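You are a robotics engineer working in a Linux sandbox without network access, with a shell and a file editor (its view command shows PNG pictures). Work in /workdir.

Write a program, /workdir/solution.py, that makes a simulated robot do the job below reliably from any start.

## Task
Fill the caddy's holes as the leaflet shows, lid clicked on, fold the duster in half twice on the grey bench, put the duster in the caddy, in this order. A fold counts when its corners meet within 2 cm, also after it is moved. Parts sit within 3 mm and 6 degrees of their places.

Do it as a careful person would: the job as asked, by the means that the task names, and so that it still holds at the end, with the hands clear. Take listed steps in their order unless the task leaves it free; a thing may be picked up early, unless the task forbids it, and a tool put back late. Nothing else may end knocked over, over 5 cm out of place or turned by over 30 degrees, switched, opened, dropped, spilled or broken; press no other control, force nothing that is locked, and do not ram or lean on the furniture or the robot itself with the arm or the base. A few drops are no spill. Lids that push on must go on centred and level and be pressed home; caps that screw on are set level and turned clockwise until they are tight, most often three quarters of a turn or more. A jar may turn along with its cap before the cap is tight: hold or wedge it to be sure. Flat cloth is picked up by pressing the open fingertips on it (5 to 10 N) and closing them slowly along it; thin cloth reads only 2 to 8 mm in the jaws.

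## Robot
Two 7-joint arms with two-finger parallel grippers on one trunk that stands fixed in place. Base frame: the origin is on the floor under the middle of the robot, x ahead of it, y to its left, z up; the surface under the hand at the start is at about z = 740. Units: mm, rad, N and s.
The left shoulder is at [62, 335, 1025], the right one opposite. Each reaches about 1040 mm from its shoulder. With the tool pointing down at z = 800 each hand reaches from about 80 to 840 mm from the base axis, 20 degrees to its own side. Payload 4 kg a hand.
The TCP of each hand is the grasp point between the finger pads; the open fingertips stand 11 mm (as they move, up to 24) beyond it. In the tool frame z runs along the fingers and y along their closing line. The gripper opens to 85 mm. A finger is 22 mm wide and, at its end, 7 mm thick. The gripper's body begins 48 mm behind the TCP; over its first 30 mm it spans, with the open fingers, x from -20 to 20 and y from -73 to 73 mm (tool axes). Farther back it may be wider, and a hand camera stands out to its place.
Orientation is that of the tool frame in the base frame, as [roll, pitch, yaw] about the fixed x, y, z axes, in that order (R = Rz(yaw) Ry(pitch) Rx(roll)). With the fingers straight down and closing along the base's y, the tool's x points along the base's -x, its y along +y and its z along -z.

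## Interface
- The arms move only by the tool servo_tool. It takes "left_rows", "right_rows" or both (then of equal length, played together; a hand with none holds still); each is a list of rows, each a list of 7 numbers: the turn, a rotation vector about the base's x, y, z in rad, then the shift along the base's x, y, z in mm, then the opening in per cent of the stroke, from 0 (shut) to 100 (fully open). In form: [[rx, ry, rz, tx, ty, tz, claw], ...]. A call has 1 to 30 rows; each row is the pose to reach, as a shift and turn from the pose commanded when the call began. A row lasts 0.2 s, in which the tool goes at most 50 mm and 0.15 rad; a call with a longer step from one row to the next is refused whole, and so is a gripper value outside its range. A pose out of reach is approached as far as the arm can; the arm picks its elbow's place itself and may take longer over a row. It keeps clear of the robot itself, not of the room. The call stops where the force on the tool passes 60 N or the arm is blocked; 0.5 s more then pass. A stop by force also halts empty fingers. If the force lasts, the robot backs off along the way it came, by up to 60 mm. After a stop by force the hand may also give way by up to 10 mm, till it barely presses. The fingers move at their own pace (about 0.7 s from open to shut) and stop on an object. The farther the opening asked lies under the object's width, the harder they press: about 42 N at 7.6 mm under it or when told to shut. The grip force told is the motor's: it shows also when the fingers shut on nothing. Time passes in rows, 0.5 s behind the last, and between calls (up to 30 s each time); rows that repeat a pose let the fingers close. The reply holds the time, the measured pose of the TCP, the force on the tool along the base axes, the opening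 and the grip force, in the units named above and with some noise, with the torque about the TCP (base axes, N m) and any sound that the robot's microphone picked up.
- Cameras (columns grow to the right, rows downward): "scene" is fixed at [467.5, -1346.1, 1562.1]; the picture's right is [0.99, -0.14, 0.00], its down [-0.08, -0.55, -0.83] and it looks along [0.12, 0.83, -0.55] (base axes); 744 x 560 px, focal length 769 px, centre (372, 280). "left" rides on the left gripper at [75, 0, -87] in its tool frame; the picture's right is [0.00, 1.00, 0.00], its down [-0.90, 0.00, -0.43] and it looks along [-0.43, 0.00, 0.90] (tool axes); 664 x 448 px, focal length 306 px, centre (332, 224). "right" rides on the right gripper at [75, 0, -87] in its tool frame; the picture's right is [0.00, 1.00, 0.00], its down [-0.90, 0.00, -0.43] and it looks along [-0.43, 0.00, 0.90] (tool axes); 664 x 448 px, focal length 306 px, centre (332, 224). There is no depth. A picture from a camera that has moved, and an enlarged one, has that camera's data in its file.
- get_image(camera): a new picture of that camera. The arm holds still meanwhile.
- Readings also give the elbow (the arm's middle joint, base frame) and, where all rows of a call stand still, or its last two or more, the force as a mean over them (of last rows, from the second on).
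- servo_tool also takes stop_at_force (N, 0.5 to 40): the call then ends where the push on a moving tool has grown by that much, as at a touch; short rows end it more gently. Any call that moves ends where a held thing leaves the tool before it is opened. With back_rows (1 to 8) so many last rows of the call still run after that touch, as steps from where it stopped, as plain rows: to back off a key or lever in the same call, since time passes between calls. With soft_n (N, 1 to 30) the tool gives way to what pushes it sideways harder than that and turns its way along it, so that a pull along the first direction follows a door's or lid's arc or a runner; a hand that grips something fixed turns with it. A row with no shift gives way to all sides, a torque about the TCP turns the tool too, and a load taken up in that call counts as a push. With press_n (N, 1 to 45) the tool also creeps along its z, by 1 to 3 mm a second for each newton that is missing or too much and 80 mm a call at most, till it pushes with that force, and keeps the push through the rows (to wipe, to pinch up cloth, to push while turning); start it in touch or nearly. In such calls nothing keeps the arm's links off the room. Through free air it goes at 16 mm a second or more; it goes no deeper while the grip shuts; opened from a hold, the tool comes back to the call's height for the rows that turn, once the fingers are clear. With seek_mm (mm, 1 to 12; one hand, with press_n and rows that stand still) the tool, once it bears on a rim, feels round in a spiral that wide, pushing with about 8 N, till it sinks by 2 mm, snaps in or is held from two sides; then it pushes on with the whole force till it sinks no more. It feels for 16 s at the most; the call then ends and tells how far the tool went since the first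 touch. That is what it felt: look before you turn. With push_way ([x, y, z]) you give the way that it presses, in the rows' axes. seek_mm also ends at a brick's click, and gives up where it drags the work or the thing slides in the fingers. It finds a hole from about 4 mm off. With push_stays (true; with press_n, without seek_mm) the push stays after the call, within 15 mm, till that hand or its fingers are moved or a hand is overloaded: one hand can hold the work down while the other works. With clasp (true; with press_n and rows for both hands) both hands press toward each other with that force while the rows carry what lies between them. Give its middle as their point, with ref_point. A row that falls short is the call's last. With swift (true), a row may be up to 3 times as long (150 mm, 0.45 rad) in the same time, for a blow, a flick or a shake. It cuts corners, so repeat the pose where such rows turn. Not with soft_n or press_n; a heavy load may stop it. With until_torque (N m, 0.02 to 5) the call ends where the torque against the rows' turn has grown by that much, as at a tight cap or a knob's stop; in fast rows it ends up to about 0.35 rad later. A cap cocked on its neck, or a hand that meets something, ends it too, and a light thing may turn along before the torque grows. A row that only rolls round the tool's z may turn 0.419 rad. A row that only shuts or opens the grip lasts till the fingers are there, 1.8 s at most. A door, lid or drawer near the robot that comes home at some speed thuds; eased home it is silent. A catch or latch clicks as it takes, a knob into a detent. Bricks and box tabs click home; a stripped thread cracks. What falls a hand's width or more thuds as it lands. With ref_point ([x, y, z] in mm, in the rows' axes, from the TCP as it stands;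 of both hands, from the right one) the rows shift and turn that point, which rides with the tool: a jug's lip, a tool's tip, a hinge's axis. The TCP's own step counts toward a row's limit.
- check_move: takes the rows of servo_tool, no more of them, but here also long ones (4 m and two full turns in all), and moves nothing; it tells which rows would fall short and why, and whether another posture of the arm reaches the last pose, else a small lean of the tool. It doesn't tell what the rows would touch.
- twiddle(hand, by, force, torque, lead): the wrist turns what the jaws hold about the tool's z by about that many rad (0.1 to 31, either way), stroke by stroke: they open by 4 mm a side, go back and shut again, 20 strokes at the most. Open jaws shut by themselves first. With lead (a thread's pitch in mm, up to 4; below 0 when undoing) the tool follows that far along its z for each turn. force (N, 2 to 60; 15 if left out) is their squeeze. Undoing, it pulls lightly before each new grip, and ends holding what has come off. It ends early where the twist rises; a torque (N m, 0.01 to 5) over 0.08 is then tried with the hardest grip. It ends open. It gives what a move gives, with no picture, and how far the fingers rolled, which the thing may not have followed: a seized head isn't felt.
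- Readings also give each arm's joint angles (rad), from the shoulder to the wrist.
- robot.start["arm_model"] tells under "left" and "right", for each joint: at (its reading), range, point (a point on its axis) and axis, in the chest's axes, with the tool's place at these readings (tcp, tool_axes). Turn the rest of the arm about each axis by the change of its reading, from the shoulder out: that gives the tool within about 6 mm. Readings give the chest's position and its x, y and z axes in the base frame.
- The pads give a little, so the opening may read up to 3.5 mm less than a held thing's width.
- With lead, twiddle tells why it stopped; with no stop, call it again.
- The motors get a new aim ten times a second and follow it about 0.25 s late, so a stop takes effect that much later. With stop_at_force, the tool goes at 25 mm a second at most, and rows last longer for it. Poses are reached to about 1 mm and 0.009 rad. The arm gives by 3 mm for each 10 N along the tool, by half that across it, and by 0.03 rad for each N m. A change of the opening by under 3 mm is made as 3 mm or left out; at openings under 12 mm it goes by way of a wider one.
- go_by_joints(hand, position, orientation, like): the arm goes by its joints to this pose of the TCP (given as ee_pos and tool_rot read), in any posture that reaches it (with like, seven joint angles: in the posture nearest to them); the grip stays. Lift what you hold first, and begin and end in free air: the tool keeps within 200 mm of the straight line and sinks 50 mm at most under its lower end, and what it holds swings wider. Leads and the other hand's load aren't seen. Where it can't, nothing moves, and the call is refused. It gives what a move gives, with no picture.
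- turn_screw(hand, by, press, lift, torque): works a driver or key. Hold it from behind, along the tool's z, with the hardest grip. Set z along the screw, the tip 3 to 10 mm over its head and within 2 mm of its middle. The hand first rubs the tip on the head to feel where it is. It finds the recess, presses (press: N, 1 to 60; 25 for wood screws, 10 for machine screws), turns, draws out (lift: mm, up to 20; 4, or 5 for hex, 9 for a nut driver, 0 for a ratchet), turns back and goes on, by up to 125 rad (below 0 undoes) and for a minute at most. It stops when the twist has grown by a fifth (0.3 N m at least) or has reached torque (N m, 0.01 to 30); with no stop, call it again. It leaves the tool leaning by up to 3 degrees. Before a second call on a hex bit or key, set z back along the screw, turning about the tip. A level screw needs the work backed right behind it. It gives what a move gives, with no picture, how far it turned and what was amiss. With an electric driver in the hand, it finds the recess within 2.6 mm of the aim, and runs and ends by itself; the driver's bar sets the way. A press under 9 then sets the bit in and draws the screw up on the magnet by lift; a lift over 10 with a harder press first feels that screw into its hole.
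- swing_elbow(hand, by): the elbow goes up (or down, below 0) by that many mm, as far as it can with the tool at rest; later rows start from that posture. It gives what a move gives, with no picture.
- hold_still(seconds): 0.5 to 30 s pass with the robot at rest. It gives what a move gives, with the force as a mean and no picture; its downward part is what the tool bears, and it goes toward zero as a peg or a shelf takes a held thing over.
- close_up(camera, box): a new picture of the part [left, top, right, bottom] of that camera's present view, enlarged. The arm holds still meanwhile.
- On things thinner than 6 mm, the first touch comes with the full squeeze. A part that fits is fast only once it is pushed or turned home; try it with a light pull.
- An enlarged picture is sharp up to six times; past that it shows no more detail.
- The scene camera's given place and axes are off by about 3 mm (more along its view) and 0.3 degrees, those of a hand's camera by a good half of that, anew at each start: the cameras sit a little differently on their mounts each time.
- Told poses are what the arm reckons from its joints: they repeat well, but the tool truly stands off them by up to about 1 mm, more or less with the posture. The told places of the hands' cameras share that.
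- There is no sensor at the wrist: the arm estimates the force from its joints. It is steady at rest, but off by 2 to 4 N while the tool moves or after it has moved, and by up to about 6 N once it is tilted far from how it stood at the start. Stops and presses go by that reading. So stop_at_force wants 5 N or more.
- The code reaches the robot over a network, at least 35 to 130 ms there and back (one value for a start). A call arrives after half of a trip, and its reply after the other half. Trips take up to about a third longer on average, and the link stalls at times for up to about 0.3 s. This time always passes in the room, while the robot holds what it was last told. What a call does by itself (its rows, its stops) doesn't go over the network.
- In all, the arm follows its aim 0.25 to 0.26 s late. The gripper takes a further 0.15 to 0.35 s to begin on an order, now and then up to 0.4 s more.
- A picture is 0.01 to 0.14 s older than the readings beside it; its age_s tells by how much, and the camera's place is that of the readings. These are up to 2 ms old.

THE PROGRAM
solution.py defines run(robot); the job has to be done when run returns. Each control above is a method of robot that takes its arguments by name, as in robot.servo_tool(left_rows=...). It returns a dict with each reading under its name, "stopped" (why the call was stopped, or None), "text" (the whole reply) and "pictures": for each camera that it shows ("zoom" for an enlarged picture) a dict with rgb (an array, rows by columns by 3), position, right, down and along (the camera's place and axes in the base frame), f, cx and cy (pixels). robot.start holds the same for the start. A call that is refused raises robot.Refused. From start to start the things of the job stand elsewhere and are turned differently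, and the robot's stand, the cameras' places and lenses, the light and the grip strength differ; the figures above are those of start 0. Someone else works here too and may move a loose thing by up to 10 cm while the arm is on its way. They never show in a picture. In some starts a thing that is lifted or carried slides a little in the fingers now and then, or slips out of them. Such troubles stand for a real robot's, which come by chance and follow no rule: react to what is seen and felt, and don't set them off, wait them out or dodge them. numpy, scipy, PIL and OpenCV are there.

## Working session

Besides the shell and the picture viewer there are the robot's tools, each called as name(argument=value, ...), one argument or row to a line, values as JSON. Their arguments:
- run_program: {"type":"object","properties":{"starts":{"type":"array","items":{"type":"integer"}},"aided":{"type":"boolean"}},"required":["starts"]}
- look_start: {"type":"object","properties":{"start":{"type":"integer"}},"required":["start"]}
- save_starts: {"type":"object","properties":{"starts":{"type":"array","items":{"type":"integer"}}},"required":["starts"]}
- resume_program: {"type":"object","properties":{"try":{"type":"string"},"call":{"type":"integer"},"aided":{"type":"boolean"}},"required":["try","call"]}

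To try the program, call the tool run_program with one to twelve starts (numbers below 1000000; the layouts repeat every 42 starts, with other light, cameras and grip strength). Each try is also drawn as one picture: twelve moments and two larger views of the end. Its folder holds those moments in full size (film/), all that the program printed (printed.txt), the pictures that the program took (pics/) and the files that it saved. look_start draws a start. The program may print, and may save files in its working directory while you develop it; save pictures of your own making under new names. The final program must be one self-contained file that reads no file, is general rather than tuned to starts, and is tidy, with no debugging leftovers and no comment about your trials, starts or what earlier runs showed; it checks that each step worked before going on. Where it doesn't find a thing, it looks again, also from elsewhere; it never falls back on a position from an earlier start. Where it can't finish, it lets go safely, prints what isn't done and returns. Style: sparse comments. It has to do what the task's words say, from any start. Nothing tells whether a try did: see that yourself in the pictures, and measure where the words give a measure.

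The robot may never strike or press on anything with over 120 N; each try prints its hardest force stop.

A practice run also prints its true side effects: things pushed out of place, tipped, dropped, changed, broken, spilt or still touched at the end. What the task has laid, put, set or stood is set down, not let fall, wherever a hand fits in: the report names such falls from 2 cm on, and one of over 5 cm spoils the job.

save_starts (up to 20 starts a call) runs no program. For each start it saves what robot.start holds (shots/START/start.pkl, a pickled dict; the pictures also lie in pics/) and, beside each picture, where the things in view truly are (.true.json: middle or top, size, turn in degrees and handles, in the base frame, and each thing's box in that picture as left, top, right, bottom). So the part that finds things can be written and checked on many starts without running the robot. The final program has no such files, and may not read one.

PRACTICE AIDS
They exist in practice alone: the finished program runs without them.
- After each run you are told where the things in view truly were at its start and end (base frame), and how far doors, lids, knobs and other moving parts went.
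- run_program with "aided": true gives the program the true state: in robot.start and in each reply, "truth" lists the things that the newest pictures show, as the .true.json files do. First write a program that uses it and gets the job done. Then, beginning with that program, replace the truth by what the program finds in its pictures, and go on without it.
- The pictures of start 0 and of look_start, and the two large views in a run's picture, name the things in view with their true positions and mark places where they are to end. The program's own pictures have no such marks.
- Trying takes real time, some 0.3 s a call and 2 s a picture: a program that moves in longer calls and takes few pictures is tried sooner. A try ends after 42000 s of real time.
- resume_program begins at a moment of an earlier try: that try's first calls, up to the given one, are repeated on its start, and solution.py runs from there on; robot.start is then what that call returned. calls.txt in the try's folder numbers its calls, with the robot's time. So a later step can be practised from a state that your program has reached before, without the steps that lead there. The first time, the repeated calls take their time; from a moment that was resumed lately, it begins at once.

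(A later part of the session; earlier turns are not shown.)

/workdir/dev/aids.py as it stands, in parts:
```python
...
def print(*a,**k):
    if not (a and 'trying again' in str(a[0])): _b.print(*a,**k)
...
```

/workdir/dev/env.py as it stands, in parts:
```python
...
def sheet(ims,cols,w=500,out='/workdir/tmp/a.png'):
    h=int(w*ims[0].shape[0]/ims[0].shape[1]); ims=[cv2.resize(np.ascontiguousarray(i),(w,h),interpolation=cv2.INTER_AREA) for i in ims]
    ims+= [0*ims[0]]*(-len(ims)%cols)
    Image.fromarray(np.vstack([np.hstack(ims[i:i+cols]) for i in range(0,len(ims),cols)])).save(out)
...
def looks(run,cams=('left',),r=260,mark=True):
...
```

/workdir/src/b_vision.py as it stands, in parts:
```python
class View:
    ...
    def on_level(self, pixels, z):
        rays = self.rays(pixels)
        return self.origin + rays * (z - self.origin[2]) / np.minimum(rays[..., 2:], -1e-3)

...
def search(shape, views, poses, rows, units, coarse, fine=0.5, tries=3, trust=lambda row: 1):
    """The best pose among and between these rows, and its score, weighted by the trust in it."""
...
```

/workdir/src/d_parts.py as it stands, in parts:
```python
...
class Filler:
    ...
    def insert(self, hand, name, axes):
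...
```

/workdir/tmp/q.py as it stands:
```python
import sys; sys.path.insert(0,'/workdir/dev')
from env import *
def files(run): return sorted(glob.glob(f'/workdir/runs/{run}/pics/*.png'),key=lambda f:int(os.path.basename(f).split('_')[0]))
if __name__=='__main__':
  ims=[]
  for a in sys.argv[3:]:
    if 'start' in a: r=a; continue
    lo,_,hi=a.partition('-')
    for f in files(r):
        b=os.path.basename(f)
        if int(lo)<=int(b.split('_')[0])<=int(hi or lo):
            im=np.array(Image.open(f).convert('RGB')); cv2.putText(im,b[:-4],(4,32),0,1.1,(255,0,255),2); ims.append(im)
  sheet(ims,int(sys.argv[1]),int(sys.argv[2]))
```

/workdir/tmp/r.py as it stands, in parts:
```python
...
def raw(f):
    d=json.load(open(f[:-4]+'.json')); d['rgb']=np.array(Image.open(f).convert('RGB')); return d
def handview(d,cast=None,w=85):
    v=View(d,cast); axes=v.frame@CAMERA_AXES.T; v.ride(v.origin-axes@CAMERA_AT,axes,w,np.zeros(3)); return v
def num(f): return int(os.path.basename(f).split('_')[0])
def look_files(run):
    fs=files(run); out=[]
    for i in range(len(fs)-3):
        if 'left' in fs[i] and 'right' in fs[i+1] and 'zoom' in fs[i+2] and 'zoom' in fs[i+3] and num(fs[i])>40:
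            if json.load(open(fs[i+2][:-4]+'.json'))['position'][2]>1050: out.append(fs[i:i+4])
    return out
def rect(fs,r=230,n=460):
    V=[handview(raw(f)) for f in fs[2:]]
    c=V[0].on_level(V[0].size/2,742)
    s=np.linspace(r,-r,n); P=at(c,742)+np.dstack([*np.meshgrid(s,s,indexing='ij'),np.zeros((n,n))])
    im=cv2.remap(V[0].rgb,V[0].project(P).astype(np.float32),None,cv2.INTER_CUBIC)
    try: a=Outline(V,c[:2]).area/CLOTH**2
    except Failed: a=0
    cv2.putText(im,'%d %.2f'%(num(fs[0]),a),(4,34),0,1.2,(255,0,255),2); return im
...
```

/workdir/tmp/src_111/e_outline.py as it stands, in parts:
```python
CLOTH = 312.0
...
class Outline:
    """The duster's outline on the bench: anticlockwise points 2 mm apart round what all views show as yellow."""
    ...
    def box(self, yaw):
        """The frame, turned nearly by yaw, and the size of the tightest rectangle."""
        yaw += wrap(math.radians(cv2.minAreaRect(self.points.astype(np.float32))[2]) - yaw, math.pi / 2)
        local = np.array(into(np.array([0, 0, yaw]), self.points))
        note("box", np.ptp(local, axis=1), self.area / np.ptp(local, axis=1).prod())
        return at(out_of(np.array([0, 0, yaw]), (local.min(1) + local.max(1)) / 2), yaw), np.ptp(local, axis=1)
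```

View /workdir/tmp/a.png

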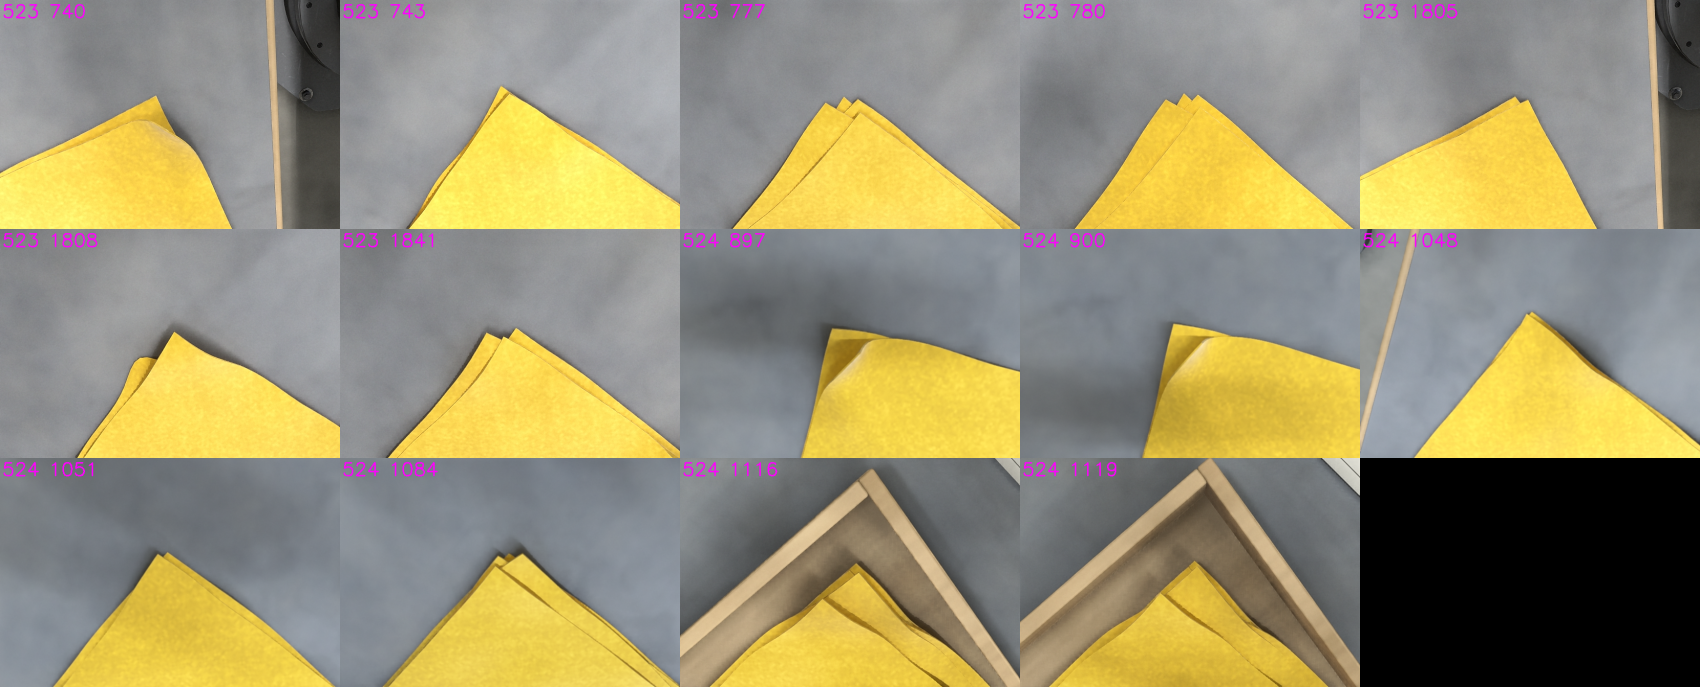

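```bash
cd /workdir && cat src/g_brink.py; sed -n 150,271p src/f_cloth.py
```

```text
PLATE_EDGE = 160.0
INSET = 14.0
OVERHANG = 16.0
DEPTH = 16.0
CORNER_OVERHANG = 26.0
CORNER_DEPTH = 26.0
QUARTER = np.array([0, 0, math.pi / 2])
FORWARD = np.array([1.0, 0.0])
Lane = collections.namedtuple("Lane", "cost y width tilt upright")


def rolled(axes, angle):
    """A tool orientation with its fingertips swung away from the robot."""
    return turn([0, -angle, 0]) @ axes


class Brink:
    """Work at the bench's front edge, where a finger gets under all layers of the cloth that stands out over it.

    A step is the forward shift and the height of the nearer fingertip from a hand's point, and the hand's tilt.
    """

    def __init__(self, hands):
        self.hands, self.place, self.rig = hands, hands.place, hands.rig
        bench = self.place.bench
        self.x = bench[0] - BENCH_HALF[0] + bench[1] * bench[2]
        self.upright, self.points, self.insets, self.misses = {}, {}, {}, 0
        self.wide, self.narrow = (cheapest(self.lanes(width)) for width in (CLOTH, HALF))
        self.lane = self.narrow

    def sight_rim(self, views):
        """Takes the edge's exact place from the light rim along it."""
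        xs, found = self.place.bench[0] - BENCH_HALF[0] + np.arange(-14, 20, 0.25), []
        for view in views:
            pixels = view.project(lattice(xs, np.arange(-200, 260, 10), [BENCH_Z]).reshape(len(xs), -1, 3))
            tones = sample(view.tones, pixels)[:, (sample(view.open, pixels) > 0.9).all(0)]
            if tones.shape[1] > 15:
                light = np.median(tones[..., 0] + tones[..., 2], 1)
                ridge = light[12:-12] - np.maximum(light[:-24], light[24:])
                found += [xs[12 + ridge.argmax()] - 3.5] * bool(ridge.max() > 0.08)
        if len(found) == len(views):
            self.x = np.mean(found)

    def is_tight(self):
        return self.x < PLATE_EDGE + 85

    def pose(self, hand, step, width=2.0):
        forward, height, tilt = step
        if self.is_tight():  # the nearer finger has to stay clear of the robot's plate
            floor = 35 * self.upright[hand][1, 2] ** 2 - 43.5
            tilt = min(tilt, max(0.4, (height - floor) / 50)) if width == STROKE else tilt
            height = max(height, floor + 50 * tilt)
            nearest = PLATE_EDGE + np.interp(height, (-19, -10, 0, 25), (31, 25.5, 19, -40)) + (STROKE - width) / 2
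            forward = max(forward, nearest - self.points[hand][0])
        axes = rolled(self.upright[hand], tilt)
        tip = at(self.points[hand] + forward * FORWARD, BENCH_Z + height)
        return tip + width / 2 * rolled(np.eye(3), tilt)[:, 0] - fingertip(width) * axes[:, 2], axes

    def effort(self, hand, point, upright, step):
        """The cost of a step for a hand that stands so at this point, and the balls that it fills."""
        self.points, self.upright = {hand: np.array(point)}, {hand: upright}
        pose = self.pose(hand, step)
        worst, balls = strain(hand, *pose), placed(hand_balls(70), *pose)
        return 50 * worst if worst > 1.1 else worst ** 4 + max(0, 15 - self.place.clearance(balls)) / 4, balls

    def lanes(self, width):
        """The places along the edge where both hands can take cloth of this width; cameras face inward where they fit."""
        for y, tilt in itertools.product(np.arange(-160, 241, 20), (0.5, 0.45, 0.4, 0.35)):
            room = self.place.room_on_bench(lattice(np.linspace(40, CLOTH - 10, 7), np.linspace(-width, width, 5) / 2) + [self.x, y]).min()
            cost = 12 * (0.5 - tilt) + abs(y) / 300 + (max(0, (35 if width == HALF else 15) - room) / 18) ** 2
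            options = {hand: [] for hand in HANDS}
            for hand, wrist in itertools.product(HANDS, np.arange(-176, 600, 12)) if cost < 6 else ():
                tip = y + (width / 2 - INSET) * SIDE[hand]
                if abs(tip - wrist * SIDE[hand]) < 200:
                    slant = math.asin((tip - wrist * SIDE[hand]) / (WRIST_TO_TCP + fingertip(2)))
                    upright = leaning(SIDE[hand] * math.copysign(math.pi / 2, 200 - width), (0, slant))
                    effort, balls = self.effort(hand, (self.x, tip), upright, (-7, 5, tilt))
                    options[hand] += [(effort + abs(slant) + 5 * slant ** 2, upright, balls)] * bool(effort < 4)
            for left, right in sorted(itertools.product(*options.values()), key=lambda pair: pair[0][0] + pair[1][0]):
                if gap(left[2], right[2]) > (14 if width > HALF else -5):
                    yield Lane(cost + left[0] + right[0], y, width, tilt, {"left": left[1], "right": right[1]})
                    break

    def splayed(self, span):
        """The upright stances in which the hands keep off each other with their fingertips so far apart."""
        lean = max(0, self.lane.width - 30 - span) / 500
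        return {hand: turn([-SIDE[hand] * lean, 0, 0]) @ axes for hand, axes in self.lane.upright.items()}

    def pair_up(self, span=None):
        span = span or self.lane.width - 2 * INSET
        self.upright = self.splayed(span)
        self.points = {hand: np.array([self.x, self.lane.y + span / 2 * SIDE[hand]]) for hand in HANDS}

    def go(self, *steps, width=0.0, speed=70):
        routes = {hand: [self.pose(hand, step, max(width, 2)) for step in steps] for hand in self.points}
        self.rig.reach(routes, dict.fromkeys(routes, width), speed)

    def easy(self, forward, height, tilt):
        """The step with the tilt nearest to this one that the arms reach with ease."""
        def cost(step):
            return abs(step[2] - tilt) + 2 * max(strain(hand, *self.pose(hand, step)) for hand in self.points) ** 6
        return min(((forward, height, other) for other in np.arange(-0.6, 0.61, 0.05)), key=cost)

    def face_to_face(self, width):
        """Brings the hands over the wide lane with their elbows out."""
        self.lane = self.wide if width == CLOTH else cheapest(self.lanes(width))
        self.pair_up()
        step = self.easy(40, 110, 0.2)
        self.hands.go({hand: (self.pose(hand, step)[0], tool_axes(-SIDE[hand])) for hand in HANDS}, 4)
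        self.go(step, width=4, speed=185)
        for hand in HANDS:
            self.rig.unwind(hand, *self.pose(hand, step), plain_posture(hand, *self.pose(hand, step), 0.45))

    @contextlib.contextmanager
    def side_by_side(self):
        """Has the hands over the narrow lane with their wrists bent backward, which lets them tilt both ways there."""
        rig, self.lane = self.rig, self.narrow
        apart = {hand: (at((430, 230 * SIDE[hand]), 960), leaning(SIDE[hand] * math.pi / 2, 0.15 * FORWARD)) for hand in HANDS}
        self.hands.go({hand: (pos, tool_axes(0.0)) for hand, (pos, _) in apart.items()}, 4)
        try:
            for hand, pose in apart.items():
                rig.unwind(hand, *pose, backhand_posture(hand, *pose, np.interp(self.x, (265, 365), (0.8, 0.55))))
            self.pair_up()
            self.go(self.easy(40, 110, 0.2), width=4, speed=185)
            yield
        finally:
            if rig.claw["left"] == 0:
                with contextlib.suppress(Failed):
                    self.pair_up()
                    self.go(self.easy(60, 120, 0.2), self.easy(200, 30, 0))
                rig.jaws(dict.fromkeys(HANDS, 40), 3)
            rig.follow({hand: [(at(rig.pos(hand), max(rig.pos(hand)[2], 860)), None), pose] for hand, pose in apart.items()})
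            for (hand, (pos, _)), more in itertools.product(apart.items(), (0, 60, 120)):
                if rig.joints(hand)[5] < 0:
                    with contextlib.suppress(Failed):
                        rig.unwind(hand, pos + [more, more * SIDE[hand], more], tool_axes(0.0))

    def draw(self, corners, inset, overhang, stretch=0.0):
        """Slides the cloth with the shut fingertips until these corners of it stand out over the edge."""
        rig, line = self.rig, corners["left"] - corners["right"]
        start = np.array([*np.mean(list(corners.values()), 0), wrap(bearing(line) - math.pi / 2), norm(line)])
        goal = np.array([self.x - overhang, self.lane.y, 0, np.clip(self.lane.width - 4, norm(line), norm(line) + stretch)])

        def poses(frame, height):
            spin, reach = turn(frame[2] * UP), frame[3] / 2 - 16
            return {hand: tip_pose(at(out_of(frame, (inset, reach * SIDE[hand])), BENCH_Z + height), spin @ rolled(axes, 0.15))
                    for hand, axes in self.splayed(2 * reach).items()}
        rig.reach({hand: [(at(rig.pos(hand), max(rig.pos(hand)[2], pos[2])), None), (pos, axes)]
                   for hand, (pos, axes) in poses(start, 45).items()}, dict.fromkeys(HANDS, 4))
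        for height, speed in ((12, 80), (4, 14)):
            rig.follow({hand: [pose] for hand, pose in poses(start, height).items()}, speed=speed)
        rig.jaws(dict.fromkeys(HANDS, 4), **PRESS)
        sunk = {hand: rig.pos(hand)[2] - pos[2] for hand, (pos, _) in poses(start, 4).items()}
        rows = [poses(start + t * (goal - start), 4) for t in [*eased(3 + int(norm((goal - start) * [1, 1, 250, 1]) / 9)), 1]]
        rig.play({hand: [(row[hand][0] + sunk[hand] * UP, row[hand][1], 4) for row in rows] for hand in HANDS}, **PRESS)
        self.hands.lift(HANDS, 40)

    def sight(self, hand, point, z, radius=70):
        return Outline([self.rig.peer(hand, at(point, z), radius)], point[:2], z, 300)

    def scoop(self, depth, path, tilt):
        """Raises the overhanging edge at the hands' points with the nearer fingers and shuts the others on it.

        The path gives the heights and the forward shifts of the place on the pads, so deep in the jaws, that meets the edge.
        """
        droop, rise = -path[0][0], path[0][-1]
        width = min(STROKE, (depth + droop + 4) / math.sin(tilt))
        forward, low = depth * math.sin(tilt), -depth * math.cos(tilt)
        self.go((forward - 22, 25, tilt), (forward - 14, low - droop / 2, tilt), (forward - 2, low - droop, tilt), width=width)
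        rows = [((forward + np.interp(h, *path), low + h, tilt), width, width) for h in np.linspace(-droop, rise, 12)]
        (forward, height, _), count = rows[-1][0], int(width / 3.3)
        for row in range(count + 3):
            asked, now = np.interp((row + 1, row - 0.5), (0, count), (width, 0))
            rows.append(((forward + max(0, 5 - now / 2), height + max(0, 3 - now / 4), tilt), max(now, 2), asked))
        for some in (rows[:12], rows[12:]):
            self.rig.play({hand: [(*self.pose(hand, step, now), asked) for step, now, asked in some] for hand in self.points})
        if max(map(self.rig.width, self.points)) > 8:
            self.rig.jaws(dict.fromkeys(self.points, 0), 4)
        note("scooped", list(map(self.rig.width, self.points)))
        if not all(0.5 < self.rig.width(hand) < 8 for hand in self.points):
            self.misses += 1
            self.go((forward + 6, height, tilt), width=30)
            self.go((-14, height - 10, tilt), (-20, height + 30, tilt), width=width)
            raise Failed("the duster's edge did not come into the jaws")
        self.misses = 0

    def overhang(self, outline, y):
        """The outermost point of the cloth in the way of a finger at y."""
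        return np.array([outline.points[np.abs(outline.points[:, 1] - y) < 9, 0].min(initial=self.x + 30), y])

    def end_corners(self, x):
        return dict(zip(HANDS, corners_of(np.array([x, self.lane.y, math.pi]), self.lane.width - 4)))

    def draw_back(self, inset, overhang=OVERHANG):
        """Slides overhanging cloth back onto the bench, pressing so far in from its edge."""
        self.draw({hand: corner[:2] for hand, corner in self.end_corners(self.x - overhang).items()}, inset, -35)

    def take_edge(self, corners, length, fold_side=None):
        """Draws two corners of the cloth out over the edge and takes them by their faces, keeping off the bulge of a fold.

        Gives the distance between the corners.
        """
        self.insets = {hand: (40.0 if hand == fold_side else INSET + 2) + 5 * (self.misses % 3) for hand in HANDS}
        overhang = OVERHANG + (0, 5, 2)[self.misses % 3]
        try:
            for _ in range(2):
                self.draw(corners, 50 if fold_side else 36, overhang, 35)
                cnote(self, "drawn")
                self.pair_up()
                self.go((-35, 25, self.lane.tilt), width=70, speed=120)
                for hand, corner in self.end_corners(self.x - overhang).items():
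                    outline = self.sight(hand, corner, CLOTH_Z)
                    corners[hand] = outline.corner(corner, 40)
                    self.points[hand] = self.overhang(outline, corners[hand][1] - self.insets[hand] * SIDE[hand])
                note("near", self.x, *self.points.values())
                width, overhangs = norm(corners["left"] - corners["right"]), all(x < self.x - 9 for x, _ in self.points.values())
                if overhangs and width > self.lane.width - (16 if fold_side else 10):
                    break
            if not overhangs or width < self.lane.width - (16 if fold_side else 30):
                raise Failed("the duster does not stand out flat over the edge")
            self.points = {hand: np.array([min(x, self.x - 11), y]) for hand, (x, y) in self.points.items()}
            span = self.points["left"][1] - self.points["right"][1]
            self.upright = self.splayed(span)
            self.scoop(DEPTH, ((-14, 0, 14, 18), (-2, 0, 1, 4)), self.lane.tilt)
        except Failed:
            self.draw_back(length - 60)
            raise
        self.pair_up(span)
        self.go((-5, 80, 0.3), (-20, 180, 0.05), (30, 155, 0), speed=90)
        self.hands.check_hold(HANDS)
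        for hand in HANDS:
            if self.lane is not self.narrow and self.rig.joints(hand)[2] > 0:  # the elbow has swung inward
                self.place.straighten(hand, 0)
        cnote(self, "high")
        return width

    def lay_on(self, length, leader):
        """Lays the held end of a strip on its other end, the leading hand's corner most exactly."""
        span, far = self.points["left"][1] - self.points["right"][1], np.array([self.x + length - 140, self.lane.y, 0])
        corners = {hand: self.sight(hand, corner, CLOTH_Z, 90).corner(corner, 55) for hand, corner in zip(HANDS[::-1], corners_of(far, HALF))}
        note("far", *corners.values())
        side = corners[leader][1] - self.insets[leader] * SIDE[leader]
        self.points = {hand: np.array([corners[hand][0] - DEPTH - 11, side + (hand != leader) * span * SIDE[hand]]) for hand in HANDS}
        tilt = self.easy(25, 40, -0.6)[2]
        self.go(self.easy(-65, 110, -0.3), (-20, 55, tilt), (0, 20, tilt))
        dev_held(self.hands)
        self.hands.release(HANDS, FORWARD, DEPTH)

    def corner_stands(self, hand):
        """Where along the edge and how slanted a hand can take the corner of a packet, as (cost, hand, y, slant)."""
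        for y, slant in lattice(self.narrow.y + np.arange(-160, 161, 20), np.arange(-4, 5) / 10):
            room = self.place.room_on_bench(lattice(self.x + np.array([135, 180]), [y])).min()
            effort = self.effort(hand, (self.x, y), leaning(-SIDE[hand] * math.pi / 2, (0, slant)), (10, 32, 0.5))[0]
            yield 2 * effort + 8 * abs(slant) + abs(y - self.narrow.y) / 200 + max(0, 130 - room) / 8, hand, y, slant

    def present(self, corner, y):
        """Turns the packet under the open fingertips until this corner of it stands out over the edge."""
        rig, hands = self.rig, self.hands
        start = ahead(corner, -92)
        goal = np.array([self.x - CORNER_OVERHANG + 92, y, start[2] + wrap(math.pi - start[2])])
        (hand, (_, axes)), = hands.alight(start + QUARTER, goal + QUARTER, STROKE, 4).items()
        offset, turned = rig.pos(hand) - at(start, 0), goal + [45, 0, 0]
        rows = [start + t * (turned - start) for t in eased(30)] + [turned + t * (goal - turned) for t in [*eased(8), 1]]
        spins = [turn((row[2] - start[2]) * UP) for row in rows]
        rig.play({hand: [(at(row, 0) + spin @ offset, spin @ axes, STROKE) for row, spin in zip(rows, spins)]}, **PRESS)
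        hands.lift([hand], 120)

    def take_corner(self, hand, y, slant):
        """Takes the overhanging corner of the packet, all layers of it, and lifts it until the packet hangs."""
        self.upright = {hand: leaning(-SIDE[hand] * math.pi / 2, (0, slant))}
        self.points = {hand: np.array([self.x - CORNER_OVERHANG, y])}
        high = self.pose(hand, (30, 150, 0.5), STROKE)
        self.place.park(OTHER[hand])
        self.rig.unwind(hand, *high, plain_posture(hand, *high, 0.3))
        self.go((-15, 35, 0.5), width=STROKE, speed=120)
        outline = self.sight(hand, self.points[hand] + 20 * FORWARD, CLOTH_Z + 1, 90)
        near = outline.points[np.linalg.norm(outline.points - self.points[hand], axis=1) < 60]
        if abs(near[:, 0].min(initial=self.x) - self.x + CORNER_OVERHANG) > 12:
            raise Failed("the duster does not stand out over the edge")
        self.points[hand] = np.array([near[:, 0].min(), ((near @ [-1, 1]).max() - (near @ [-1, -1]).max()) / 2])
        note("corner", self.x, self.points[hand])
        self.scoop(CORNER_DEPTH, ((-16, 0, 20, 36), (-2, 0, 2, 9)), 0.5)
        dev_held(self.hands)
        self.points[hand][0] = self.x
        self.go((15, 80, 0.3), self.easy(70, 170, 0.1), self.easy(110, 270, 0), speed=90)
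        self.hands.check_hold([hand])
                    choices[-1] += [(cost + later + 0.2 * (abs(roll) + abs(last)), spot + swing, *rest) for cost, *rest in stances]
        holding = [self.place.arm_balls(hand) for hand in self.shut() if hand not in spots]
        for chosen in sorted(itertools.product(*choices), key=lambda some: sum(option[0] for option in some)):
            arms = [option[3] for option in chosen] + [np.r_[balls, balls - [0, 0, 70, 0]] for balls in holding]
            if len(arms) == 1 or gap(*arms) > 18:
                return sum(option[0] for option in chosen), {hand: option[1:3] for hand, option in zip(spots, chosen)}
        return math.inf, None

    def over(self, plan, height):
        return {hand: tip_pose(at(spot, BENCH_Z + height), axes, self.opening) for hand, (spot, axes) in plan.items()}

    def stroke(self, shifts, opening, rows, **options):
        """Moves the fingertips evenly along the bench while the jaws go to an opening."""
        rig = self.rig
        rig.play({hand: [(rig.pos(hand) + t * at(shift, 0), rig.axes(hand), rig.claw[hand] + t * (opening - rig.claw[hand]))
                         for t in np.minimum(np.arange(1, rows + 2) / rows, 1)] for hand, shift in shifts.items()}, **options)

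    def lift(self, hands, by=70, speed=120):
        self.rig.follow({hand: [(self.rig.pos(hand) + by * UP, None)] for hand in hands}, speed=speed)

    def touch(self, plan, thickness):
        rig, near, down = self.rig, self.over(plan, thickness + 6), self.over(plan, thickness)
        rig.follow({hand: [pose] for hand, pose in near.items()}, speed=80, stop_at_force=15)
        if any(rig.pos(hand)[2] > pos[2] + 12 for hand, (pos, _) in near.items()):
            raise Failed("the fingers met something over the duster")
        rig.follow({hand: [pose] for hand, pose in down.items()}, speed=14)
        rig.jaws(dict.fromkeys(plan, self.opening), 1, **PRESS)

    def alight(self, spot, end, opening, thickness):
        """Presses the open fingertips of the handier hand on a spot from which they can go to an end; gives the plan."""
        self.opening = opening
        plan = cheapest([self.plan({hand: spot}, {hand: end}) for hand in HANDS])[1]
        if plan is None:
            raise Failed("no hand gets at the duster")
        self.go(self.over(plan, 70), opening)
        self.touch(plan, thickness)
        return plan

    def nip(self, spot):
        """Shuts the jaws on a turned-in corner, which makes it spring out."""
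        plan = self.alight(spot, spot, 44.0, 2)
        self.stroke(dict.fromkeys(plan, (0, 0)), 0, 11, **PRESS)
        self.lift(plan, 10)
        self.rig.jaws(dict.fromkeys(plan, 40), 3)
        self.lift(plan, 100)

    def pinch(self, plan, shifts):
        """Presses the open fingertips on their spots, shuts them along the bench and lifts what they have gathered."""
        rig = self.rig
        self.touch(plan, 1)
        self.stroke(shifts, 0, 11, **PRESS)
        for _ in range(2):
            stuck = {hand: rig.width(hand) for hand in plan if rig.width(hand) > 20}
            if stuck:
                rig.claw.update(stuck)
                rig.jaws(dict.fromkeys(stuck, 0), 7, **PRESS)
        note("shut", [rig.width(h) for h in plan])
        self.lift(plan, 40, 60)
        note("pinched", [rig.width(h) for h in plan], [round(float(rig.axes(h)[2, 0]), 1) for h in plan])
        self.check_hold(plan)

    def check_hold(self, hands):
        if min(map(self.rig.width, hands)) < 0.5:
            raise Slipped("the duster is not in the jaws")

    def sweep(self, choices, speed=130, tilt=0.0, spares=(0,)):
        """Carries the cloth through the first list of stops that the arms have room for; a stop is a height and spots.

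        The spares are the margins to try, for opening the jaws and going on forward at the end.
        """
        for spare, stops, more in itertools.product(spares, choices, (0, 0.15, 0.3, 0.5)):
            routes = {hand: [carrying(hand, spots[hand], height, tilt + splay(spots, hand, more))[1] for height, spots in stops]
                      for hand in stops[0][1]}
            onward = {hand: [*poses, (poses[-1][0] + [spare, 0, 0], poses[-1][1])] for hand, poses in routes.items()}
            if self.fault(onward, 2 + spare) <= (0 if spare else 10 * more):
                break
        else:
            raise Failed("the arms have no room to carry the duster")
        try:
            self.rig.reach(routes, speed=speed)
        finally:
            self.check_hold(routes)

    def release(self, hands, direction, depth, rise=4):
        """Lets a held edge slide off the leading fingers and wipes it down with the others."""
        steps = (0, 0), (0, 0), (0, 1), (3, 4), (depth + 15, rise), (depth + 20, 80)
        routes = {hand: [(self.rig.pos(hand) + at(forward * direction, up), None) for forward, up in steps] for hand in hands}
        self.rig.follow(routes, dict.fromkeys(hands, 26), 40)

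    def span(self):
        return norm(self.tip("left") - self.tip("right"))

    def stretch(self, most):
        """Takes the hands apart in small steps until the cloth between them pulls; the first steps show the slack reading."""
        rig, span, pulls = self.rig, self.span(), []
        line, poses = unit(self.tip("left") - self.tip("right")), {hand: (rig.pos(hand), rig.axes(hand)) for hand in HANDS}
        for now in np.arange(min(span, most) - 20, most + 1, 8):
            rig.play({hand: [(pos + (now - span) / 2 * SIDE[hand] * line, axes, 0)] * 3 for hand, (pos, axes) in poses.items()})
            self.check_hold(HANDS)
            pulls.append((rig.force("right") - rig.force("left")) @ line / 2)
            if len(pulls) > 3:
                before, pull = pulls[-2:] - np.median(pulls[1:-1])
                if pull > 2.2 or min(before, pull) > 1:
                    break
        note("pulls", span, now, np.array(pulls))
        return now - 10

    def let_go(self, middle):
        """Sets down whatever the hands hold of the duster round a place."""
        rig, shut = self.rig, self.shut()
        full = [hand for hand in shut if rig.width(hand) > 0.5]
        held = np.mean([self.tip(hand) for hand in full], 0) if full else at(middle, BENCH_Z)
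        if held[2] > BENCH_Z + 60:
            for share, height in ((1, 25), (0.6, 60), (0.3, 60), (1, 200)):
                spots = {hand: self.spot(hand) + at(share * (middle - held[:2]), 0) for hand in shut}
                routes = {hand: [carrying(hand, spots[hand], h)[1] for h in (held[2] - BENCH_Z, height)] for hand in shut}
                if self.fault(routes, 50) <= 2:
                    rig.follow(routes, speed=120)
                    break
        if shut:
            rig.jaws(dict.fromkeys(shut, 50), 3)
        rig.follow({hand: [(at(rig.pos(hand), max(rig.pos(hand)[2], 870)), None)] for hand in HANDS})
```

```bash
cd /workdir && cat > tmp/c9.py <<'E'
import sys; sys.path.insert(0,'/workdir/tmp')
from r import *
ims=[]
for a in sys.argv[3:]:
    if 'start' in a: L={num(f[0]):f for f in look_files(a)}; continue
    ims.append(rect(L[int(a)],195,600))
sheet(ims,int(sys.argv[1]),int(sys.argv[2]))
E
python3 tmp/c9.py 4 480 111_start524 736 1363 1493 1852 111_start523 318 1068 1318 1868
```

```text
(no output)
```

View /workdir/tmp/a.png

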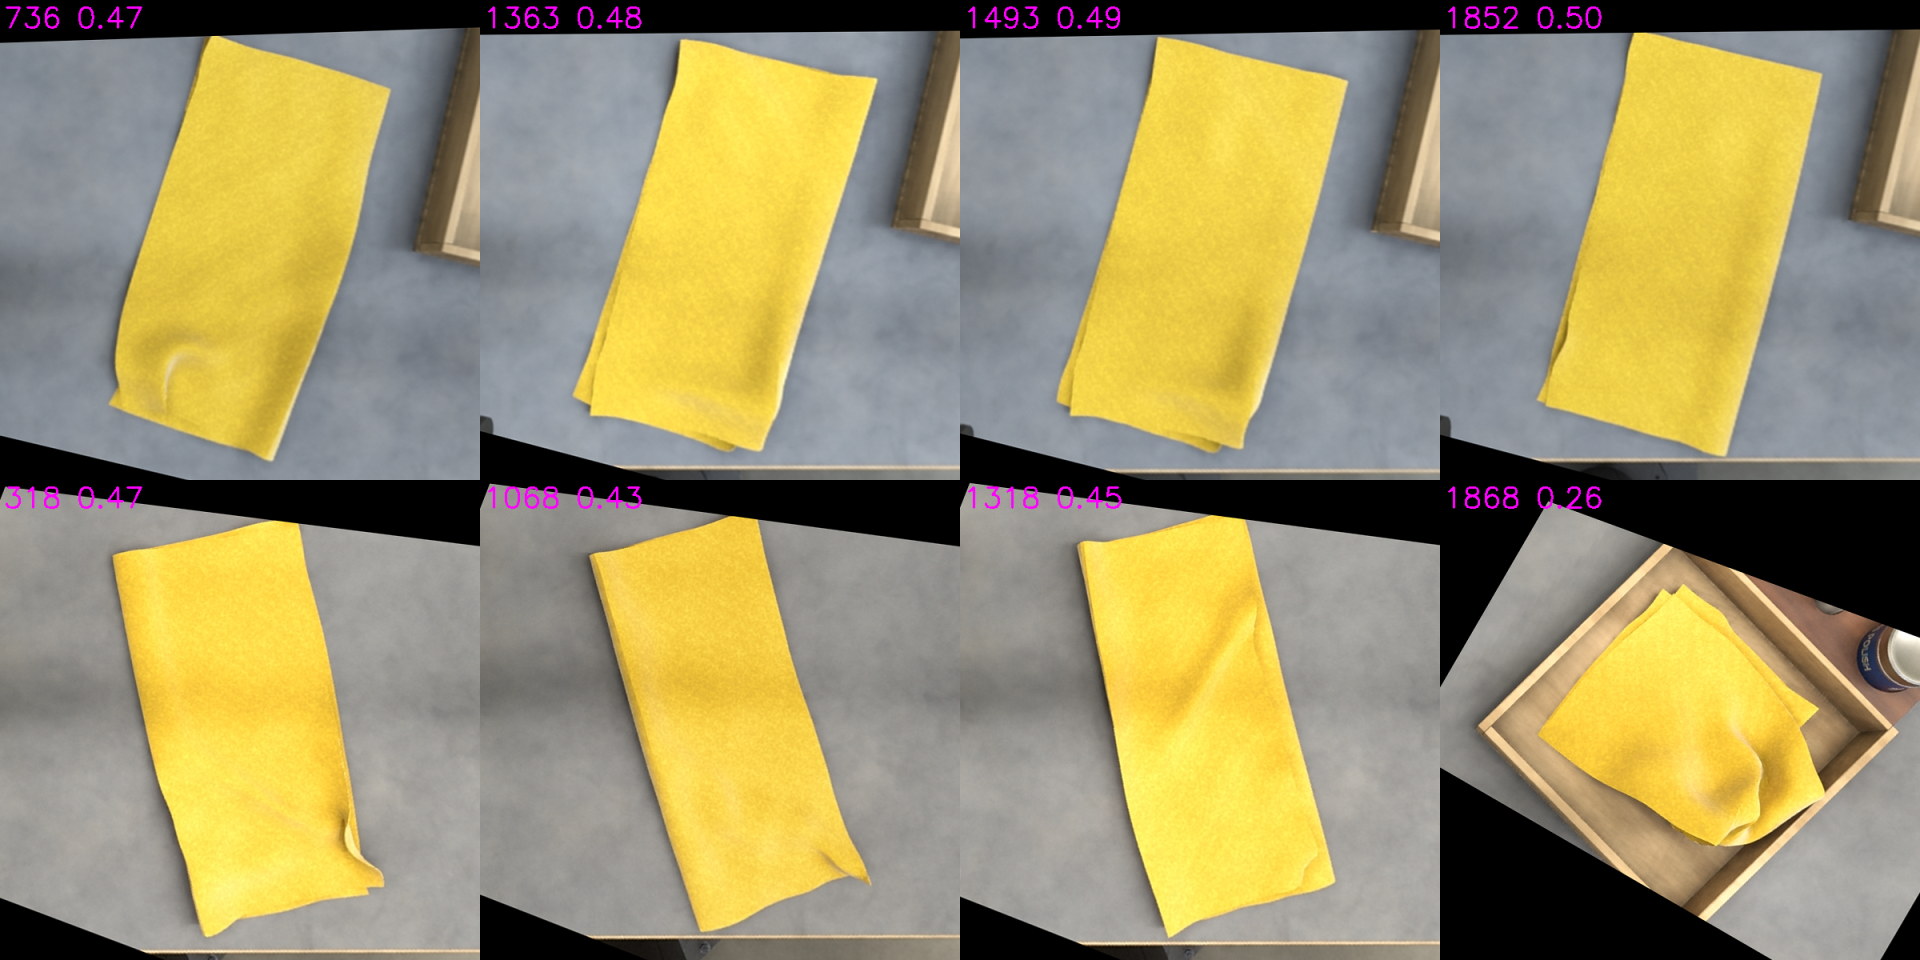

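```bash
cd /workdir && cat > tmp/c10.py <<'E'
import glob,re,collections,numpy as np
R=collections.defaultdict(list)
for p in sorted(glob.glob('runs/*/notes.txt')):
    run=p.split('/')[1]
    if int(run[:3])<95: continue
    L=open(p).read().split('\n'); lay=int(run.split('start')[1])%42
    for i,l in enumerate(L):
        m=re.search(r'X fold \[(.*?)\]',l)
        if m:
            e=np.array(m[1].split(),float); res='?'
            for k in L[i+1:]:
                if 'SAY EAR' in k: res='e'; break
                if 'TROUBLE' in k and res=='?': res='t'; break
                if 'NOT NEAT' in k: res='-'; break
                if 'NEAT 1' in k: res='n'
                if 'drawn' in k or 'TROUBLE' in k: res='+'; break
            R[(round(e[2],1),lay,int(e[0]//10*10),int(round(e[1],-1)))].append(res)
by=collections.defaultdict(str)
for k in sorted(R): print(k,''.join(R[k]),end=' | '); by[k[0]]+=''.join(R[k])
print()
for k,v in by.items(): print(k,collections.Counter(v))
E
python3 tmp/c10.py | sed 's/np.float64//g'; cat tmp/m1.py; cat dev/mock.py | head -80
```

```text
((-1.8), 35, 580, 10) + | ((-1.6), 24, 530, 140) e+ | ((-1.3), 0, 620, -100) -+ | ((-1.3), 3, 420, -100) +t+ee+ | ((-1.3), 3, 430, -100) + | ((-1.3), 7, 470, -100) e+ | ((-1.3), 8, 620, -100) + | ((-1.3), 16, 520, -100) +++ | ((-1.3), 18, 420, -100) + | ((-1.3), 18, 430, -100) + | ((-1.3), 21, 520, -100) ++++ | ((-1.3), 26, 570, -100) + | ((-1.3), 32, 470, -100) + | ((-1.3), 34, 520, -100) + | ((-1.3), 36, 520, -160) + | ((-1.3), 39, 420, -100) ++ | ((1.3), 1, 420, 100) -+-- | ((1.3), 1, 430, 100) -+ | ((1.3), 4, 570, 100) + | ((1.3), 9, 420, 100) -+ | ((1.3), 14, 620, 100) + | ((1.3), 15, 670, 100) + | ((1.3), 17, 520, 100) e++ | ((1.3), 18, 420, 100) + | ((1.3), 18, 430, 100) e | ((1.3), 20, 570, 140)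 - | ((1.3), 24, 570, 200) e-- | ((1.3), 25, 620, 160) + | ((1.3), 31, 470, 160) +++ | ((1.3), 33, 670, 100) + | ((1.3), 33, 670, 160) -+-+ | ((1.6), 24, 530, 180) -+ | ((1.8), 2, 630, 50) ee+e-eeee- | ((1.8), 15, 630, -10) t | ((1.8), 33, 630, 50) e-eeee-e | 
-1.8 Counter({'+': 1})
-1.6 Counter({'e': 1, '+': 1})
-1.3 Counter({'+': 22, 'e': 3, '-': 1, 't': 1})
1.3 Counter({'+': 16, '-': 10, 'e': 3})
1.6 Counter({'-': 1, '+': 1})
1.8 Counter({'e': 13, '-': 4, '+': 1, 't': 1})
import sys; sys.path.insert(0,'/workdir/dev')
from mock import *
import time
env.dev_glance=env.dev_held=lambda *a:None
BX=[0]
class FO:
    def __init__(s,p): s.points=np.array([[BX[0]-24,p[1]+k] for k in range(-60,60,4)])
    def corner(s,c,w): return c[:2]
    def dog_ears(s,c): return EARS
EARS=[]
def one(s):
    t0=time.time(); p,d=setup(s); stage='lay'; t1=time.time()-t0; b=d.brink; r=p.rig.robot; W=[]; J=[]
    BX[0]=b.x; b.sight=lambda h,p,*a:FO(p)
    def nx(): W.append(r.worst); r.worst=0; J.append(getattr(r,'j1',9)); r.j1=9; d.hands.go({hand: d.lookout(hand, d.middle) for hand in HANDS}, STROKE)
    EARS.clear()
    try:
        o=outline_of(rect(d.square,156,156)); d.middle=d.square[:2]; nx(); tri=outline_of(out_of(d.far_edge,[(20,220),(-200,0),(20,-220)])); rope=outline_of(rect(d.far_edge,30,150)); lone=lambda:outline_of(out_of(d.diagonal(d.hands.shut()[0]),[(30,0),(-300,60),(-380,0),(-300,-60)])); kite=lambda:outline_of(out_of(d.far_edge,[(20,140*SIDE[d.hands.shut()[0]]),(-255,110*SIDE[d.hands.shut()[0]]),(-200,-20*SIDE[d.hands.shut()[0]]),(20,-50*SIDE[d.hands.shut()[0]])])); nar=outline_of(rect(ahead(d.far_edge,-120),137,137)); Q=[rope,lone,kite,nar,o]; env.Outline=lambda *a:Q.pop(0)() if callable(Q[0]) else Q.pop(0); d.hands.stretch=lambda m:(330 if len(Q)>3 else 260); d.lay_out(o); assert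 len(Q)==1,len(Q); stage='narrow'; nx(); d.open_out(nar,nar); assert d.narrowed; nx(); stage='turn'; tall=outline_of(rect(d.square+[20,0,0],156,137)); n0=len(LOG); d.open_out(tall,tall); assert not Q,len(Q); TP=[l.split('|')[1][:22]+l[7:13] for l in LOG[n0:] if l.startswith('PASS')]; nx()
        stage='ear'; EARS.append(1); d.open_out(o,o); EARS.clear(); nx(); stage='nip'
        for c in corners_of(ahead(d.square,-HALF+30)+[0,0,math.pi],300): d.hands.nip(c+QUARTER); nx()
        stage='fold1'; d.open_out(o,o); assert d.folds; stage='fold2'; nx()
        d.fold_again({h:d.middle+[-156,78*SIDE[h]] for h in HANDS},312); stage='stow'; nx()
        b.sight=lambda h,p,*a:FO(p); d.stow(np.array([b.x+165,b.narrow.y+78*np.sign(d.open_way),d.open_way])); stage='ok %s'%TP; nx()
    except (Failed,AssertionError) as e: import traceback; stage+=' '+' '.join('%s:%d'%(f.name,f.lineno) for f in traceback.extract_tb(e.__traceback__)[2:])+str([l for l in LOG if l[:6]=='X fold'][-1:])+' '+' | '.join([l for l in LOG if 'FAULT' in l or 'ROUTE' in l][-2:])
    X=[l[7:] for l in LOG if l.startswith('X')][1:]
    L=lambda l:'%.1f y%d t%.2f s%s'%(l.cost,l.y,l.tilt,','.join('%.2f'%a[1,2] for a in l.upright.values()))
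    return '%d E%d y%d %s %s w%s'%(s,b.x,b.narrow.y,'j1 %.2f:%d'%(min(J[1:]+[9]),np.argmin(J[1:]+[9])),stage,np.array(W[1:]))+''.join('@  '+l for l in LOG if l.startswith('HARD') and len(sys.argv)>1)
if __name__=='__main__':
    import multiprocessing as mp
    for r in mp.Pool(2).imap(one,[int(a) for a in sys.argv[1:]] or range(42)): print('\n'.join(' '.join(l.split())[:260] for l in r.split('@')))
import os; os.environ['OPENBLAS_NUM_THREADS']='1'
import sys; sys.path.insert(0,'/workdir/dev')
import env
from env import *
LOG=[]
def _note(*a): LOG.append(' '.join('%.2f'%x if isinstance(x,float) else str(x) for x in a))
env.note=_note; env.dev_say=env.dev_passes=env.cnote=env.zoom_scene=env.tipinfo=lambda *a:None
Rig.call=env._call0
class Mock:
    class Refused(Exception): pass
    def __init__(s):
        s.j={h:plain_posture(h,*PARK[h]) for h in HANDS}; s.w={h:85. for h in HANDS}; s.t=0; s.start=s.state(); s.worst=0; s.gap=999
    def state(s):
        d={'stopped':None,'clock':s.t,'text':''}
        for h in HANDS:
            _,_,p,R=chain(h,s.j[h]); d.update({h+'_ee_pos':p,h+'_tool_rot':Rotation.from_matrix(R).as_euler('xyz'),h+'_width':s.w[h],h+'_ft_force':[0,0,0],h+'_joint angles':s.j[h]})
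        u=unit(d['right_ee_pos']-d['left_ee_pos']); d['left_ft_force']=3*u; d['right_ft_force']=-3*u
        return d
    def servo_tool(s,**a):
        for h in HANDS:
            if h+'_rows' in a:
                _,_,p,R=chain(h,s.j[h]); rows=np.array(a[h+'_rows']); n=len(rows)
                assert np.linalg.norm(np.diff(np.r_[np.zeros((1,3)),rows[:,3:6]],axis=0),axis=1).max()<=50
                js=rehearse(h,s.j[h],[(p+r[3:6],turn(r[:3])@R) for r in rows]); s.j[h]=js[-1]; s.w[h]=max(2,rows[-1,6]*.85); w,k=max((joint_strain(np.r_[j[:5],max(abs(j[5]),.3),j[6]]),k) for k,j in enumerate(js)); s.worst=max(s.worst,w)
                mast=min(np.linalg.norm(forearm_balls(h,j)[:,:2],axis=1).min() for j in js); sing=min(abs(j[5]) for j in js); s.j1=min(getattr(s,'j1',9),min(j[1] for j in js))
                if w>1.35 or mast<93 or sing<0.12:
                    import traceback; st=[f'{f.name}:{f.lineno}' for f in traceback.extract_stack() if 'g_brink' in f.filename or 'h_duster' in f.filename][-2:]
                    LOG.append(f'HARD {h[0]} {w:.1f} m{mast:.0f} s{sing:.2f} {k}/{n} {js[k]} '+' '.join(st))
        s.t+=.5+.2*n
        return s.state()
    def swing_elbow(s,hand,by): s.j[hand]=plain_posture(hand,*chain(hand,s.j[hand])[2:]); return s.state()
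    def go_by_joints(s,hand,like,**k): s.j[hand]=np.array(like); return s.state()
def outline_of(poly):
    o=Outline.__new__(Outline); P=np.array(list(poly)+[poly[0]],float)[:,:2]
    if cv2.contourArea(P.astype(np.float32),True)<0: P=P[::-1]
    run=np.r_[0,np.cumsum(np.linalg.norm(np.diff(P,axis=0),axis=1))]
    o.points=np.stack([np.interp(np.arange(0,run[-1],2),run,a) for a in P.T],1)
    m=cv2.moments(o.points.astype(np.float32)); o.area=m['m00']; o.middle=np.array([m['m10'],m['m01']])/o.area; o.whole=True; o.lies_open=o.area>.52*312**2
    def tip(i):
        (_,b,_),(_,a,_)=o.arm(i,-4,-44),o.arm(i,4,44); ang=(bearing(b)-bearing(a))%(2*math.pi)
        return Tip(o.points[i],bearing(-a-b),1+2*abs(ang-math.pi/2),i)
    o.tip=tip; o.spill=lambda i:1; o.crease=lambda *a:.2
    return o
def rect(f,a,b): return out_of(f,[(a,b),(-a,b),(-a,-b),(a,-b)])
def setup(s):
    k=s//42; s%=42
    p=layout(s); k and nudge(p,k*42+s); p.rig=Rig(Mock()); p.heap=np.array(p.box)[:,:2]; d=Duster(p); p.heap=np.zeros((0,2)); LOG.clear(); p.seek_caddy=p.picture=lambda *a:None; p.find_caddy=lambda v:True; return p,d
def nudge(p,seed):
    r=np.random.default_rng(seed); old=p.caddy
    while True:
        c=old+at(r.uniform(60,100)*way(r.uniform(0.5,2.6)),r.uniform(-.3,.3)); K=out_of(c,lattice((-113,0,113),(-155,0,155)))
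        if p.bench_margin(K).min()>5 and p.leaflet_distance(np.c_[K,np.full(9,750)]).min()>5: return p.set_caddy(c)
        if r.random()<.01: return
```

```bash
cd /workdir && cat > tmp/c11.py <<'E'
import os; os.environ['OPENBLAS_NUM_THREADS']='1'
import sys; sys.path.insert(0,'/workdir/tmp')
from r import *
def one(run):
    L=look_files(run); F=files(run); out=[]
    for k,fs in enumerate(L):
        V=[handview(raw(f)) for f in fs[2:]]; c=V[0].on_level(V[0].size/2,742)
        try: o=Outline(V,c[:2])
        except Failed: continue
        fr,size=o.box(0.0); out.append((num(fs[0]),o.area/CLOTH**2,o.area/size.prod(),*size,*fr))
    return run,np.array(out)
if __name__=='__main__':
    import multiprocessing as mp
    R=[d.split('/')[-1] for p in ('095','096','097','101','104','105','106','110','111') for d in sorted(glob.glob('runs/%s_start*'%p))]
    O=dict(mp.Pool(2).map(one,R)); pickle.dump(O,open('tmp/looks.pkl','wb'))
    for run,A in O.items():
        s=''
        for k,a in enumerate(A):
            if a[2]>0.87 and abs(a[4]-155)<25 and a[3]>290: s+=' %d:%s%s'%(a[0],'R' if a[7]>0.1 else 'L' if a[7]<-0.1 else 'S','+' if k+1<len(A) and A[k+1][1]<0.3 and A[k+1][2]>0.85 else '-')
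        if run[:3] in('106','111'): print(run,int(run[9:])%42,len(A),s)
E
time python3 tmp/c11.py
```

```text
106_start504 0 8  513:R+
106_start505 1 43  488:L+ 1303:L- 1778:L- 1796:L+
106_start506 2 13  388:L+ 614:L+
106_start507 3 5  434:R+
106_start508 4 7  328:L+
106_start509 5 8  343:R+
106_start510 6 7  322:R+
106_start511 7 9  404:R+
106_start512 8 10  451:R+
106_start513 9 14  573:L+
106_start514 10 8  377:R+
106_start515 11 12  347:L- 468:L+
111_start516 12 0 
111_start517 13 6  252:R+
111_start518 14 17  439:L- 551:L- 592:S+
111_start519 15 15  408:L+ 674:L+
111_start520 16 11  536:R+
111_start521 17 20  360:L+ 547:L- 851:L+
111_start522 18 6  285:R+
111_start523 19 46  318:R- 732:R+ 1068:R- 1318:R- 1798:R+
111_start524 20 40  393:S- 736:L- 889:L- 1041:L+ 1363:L- 1493:L- 1852:L-
111_start525 21 16  438:R+ 577:R+
111_start526 22 9  387:L+
111_start527 23 6  245:R+
real	0m50.148s
user	1m22.564s
sys	0m5.072s
```

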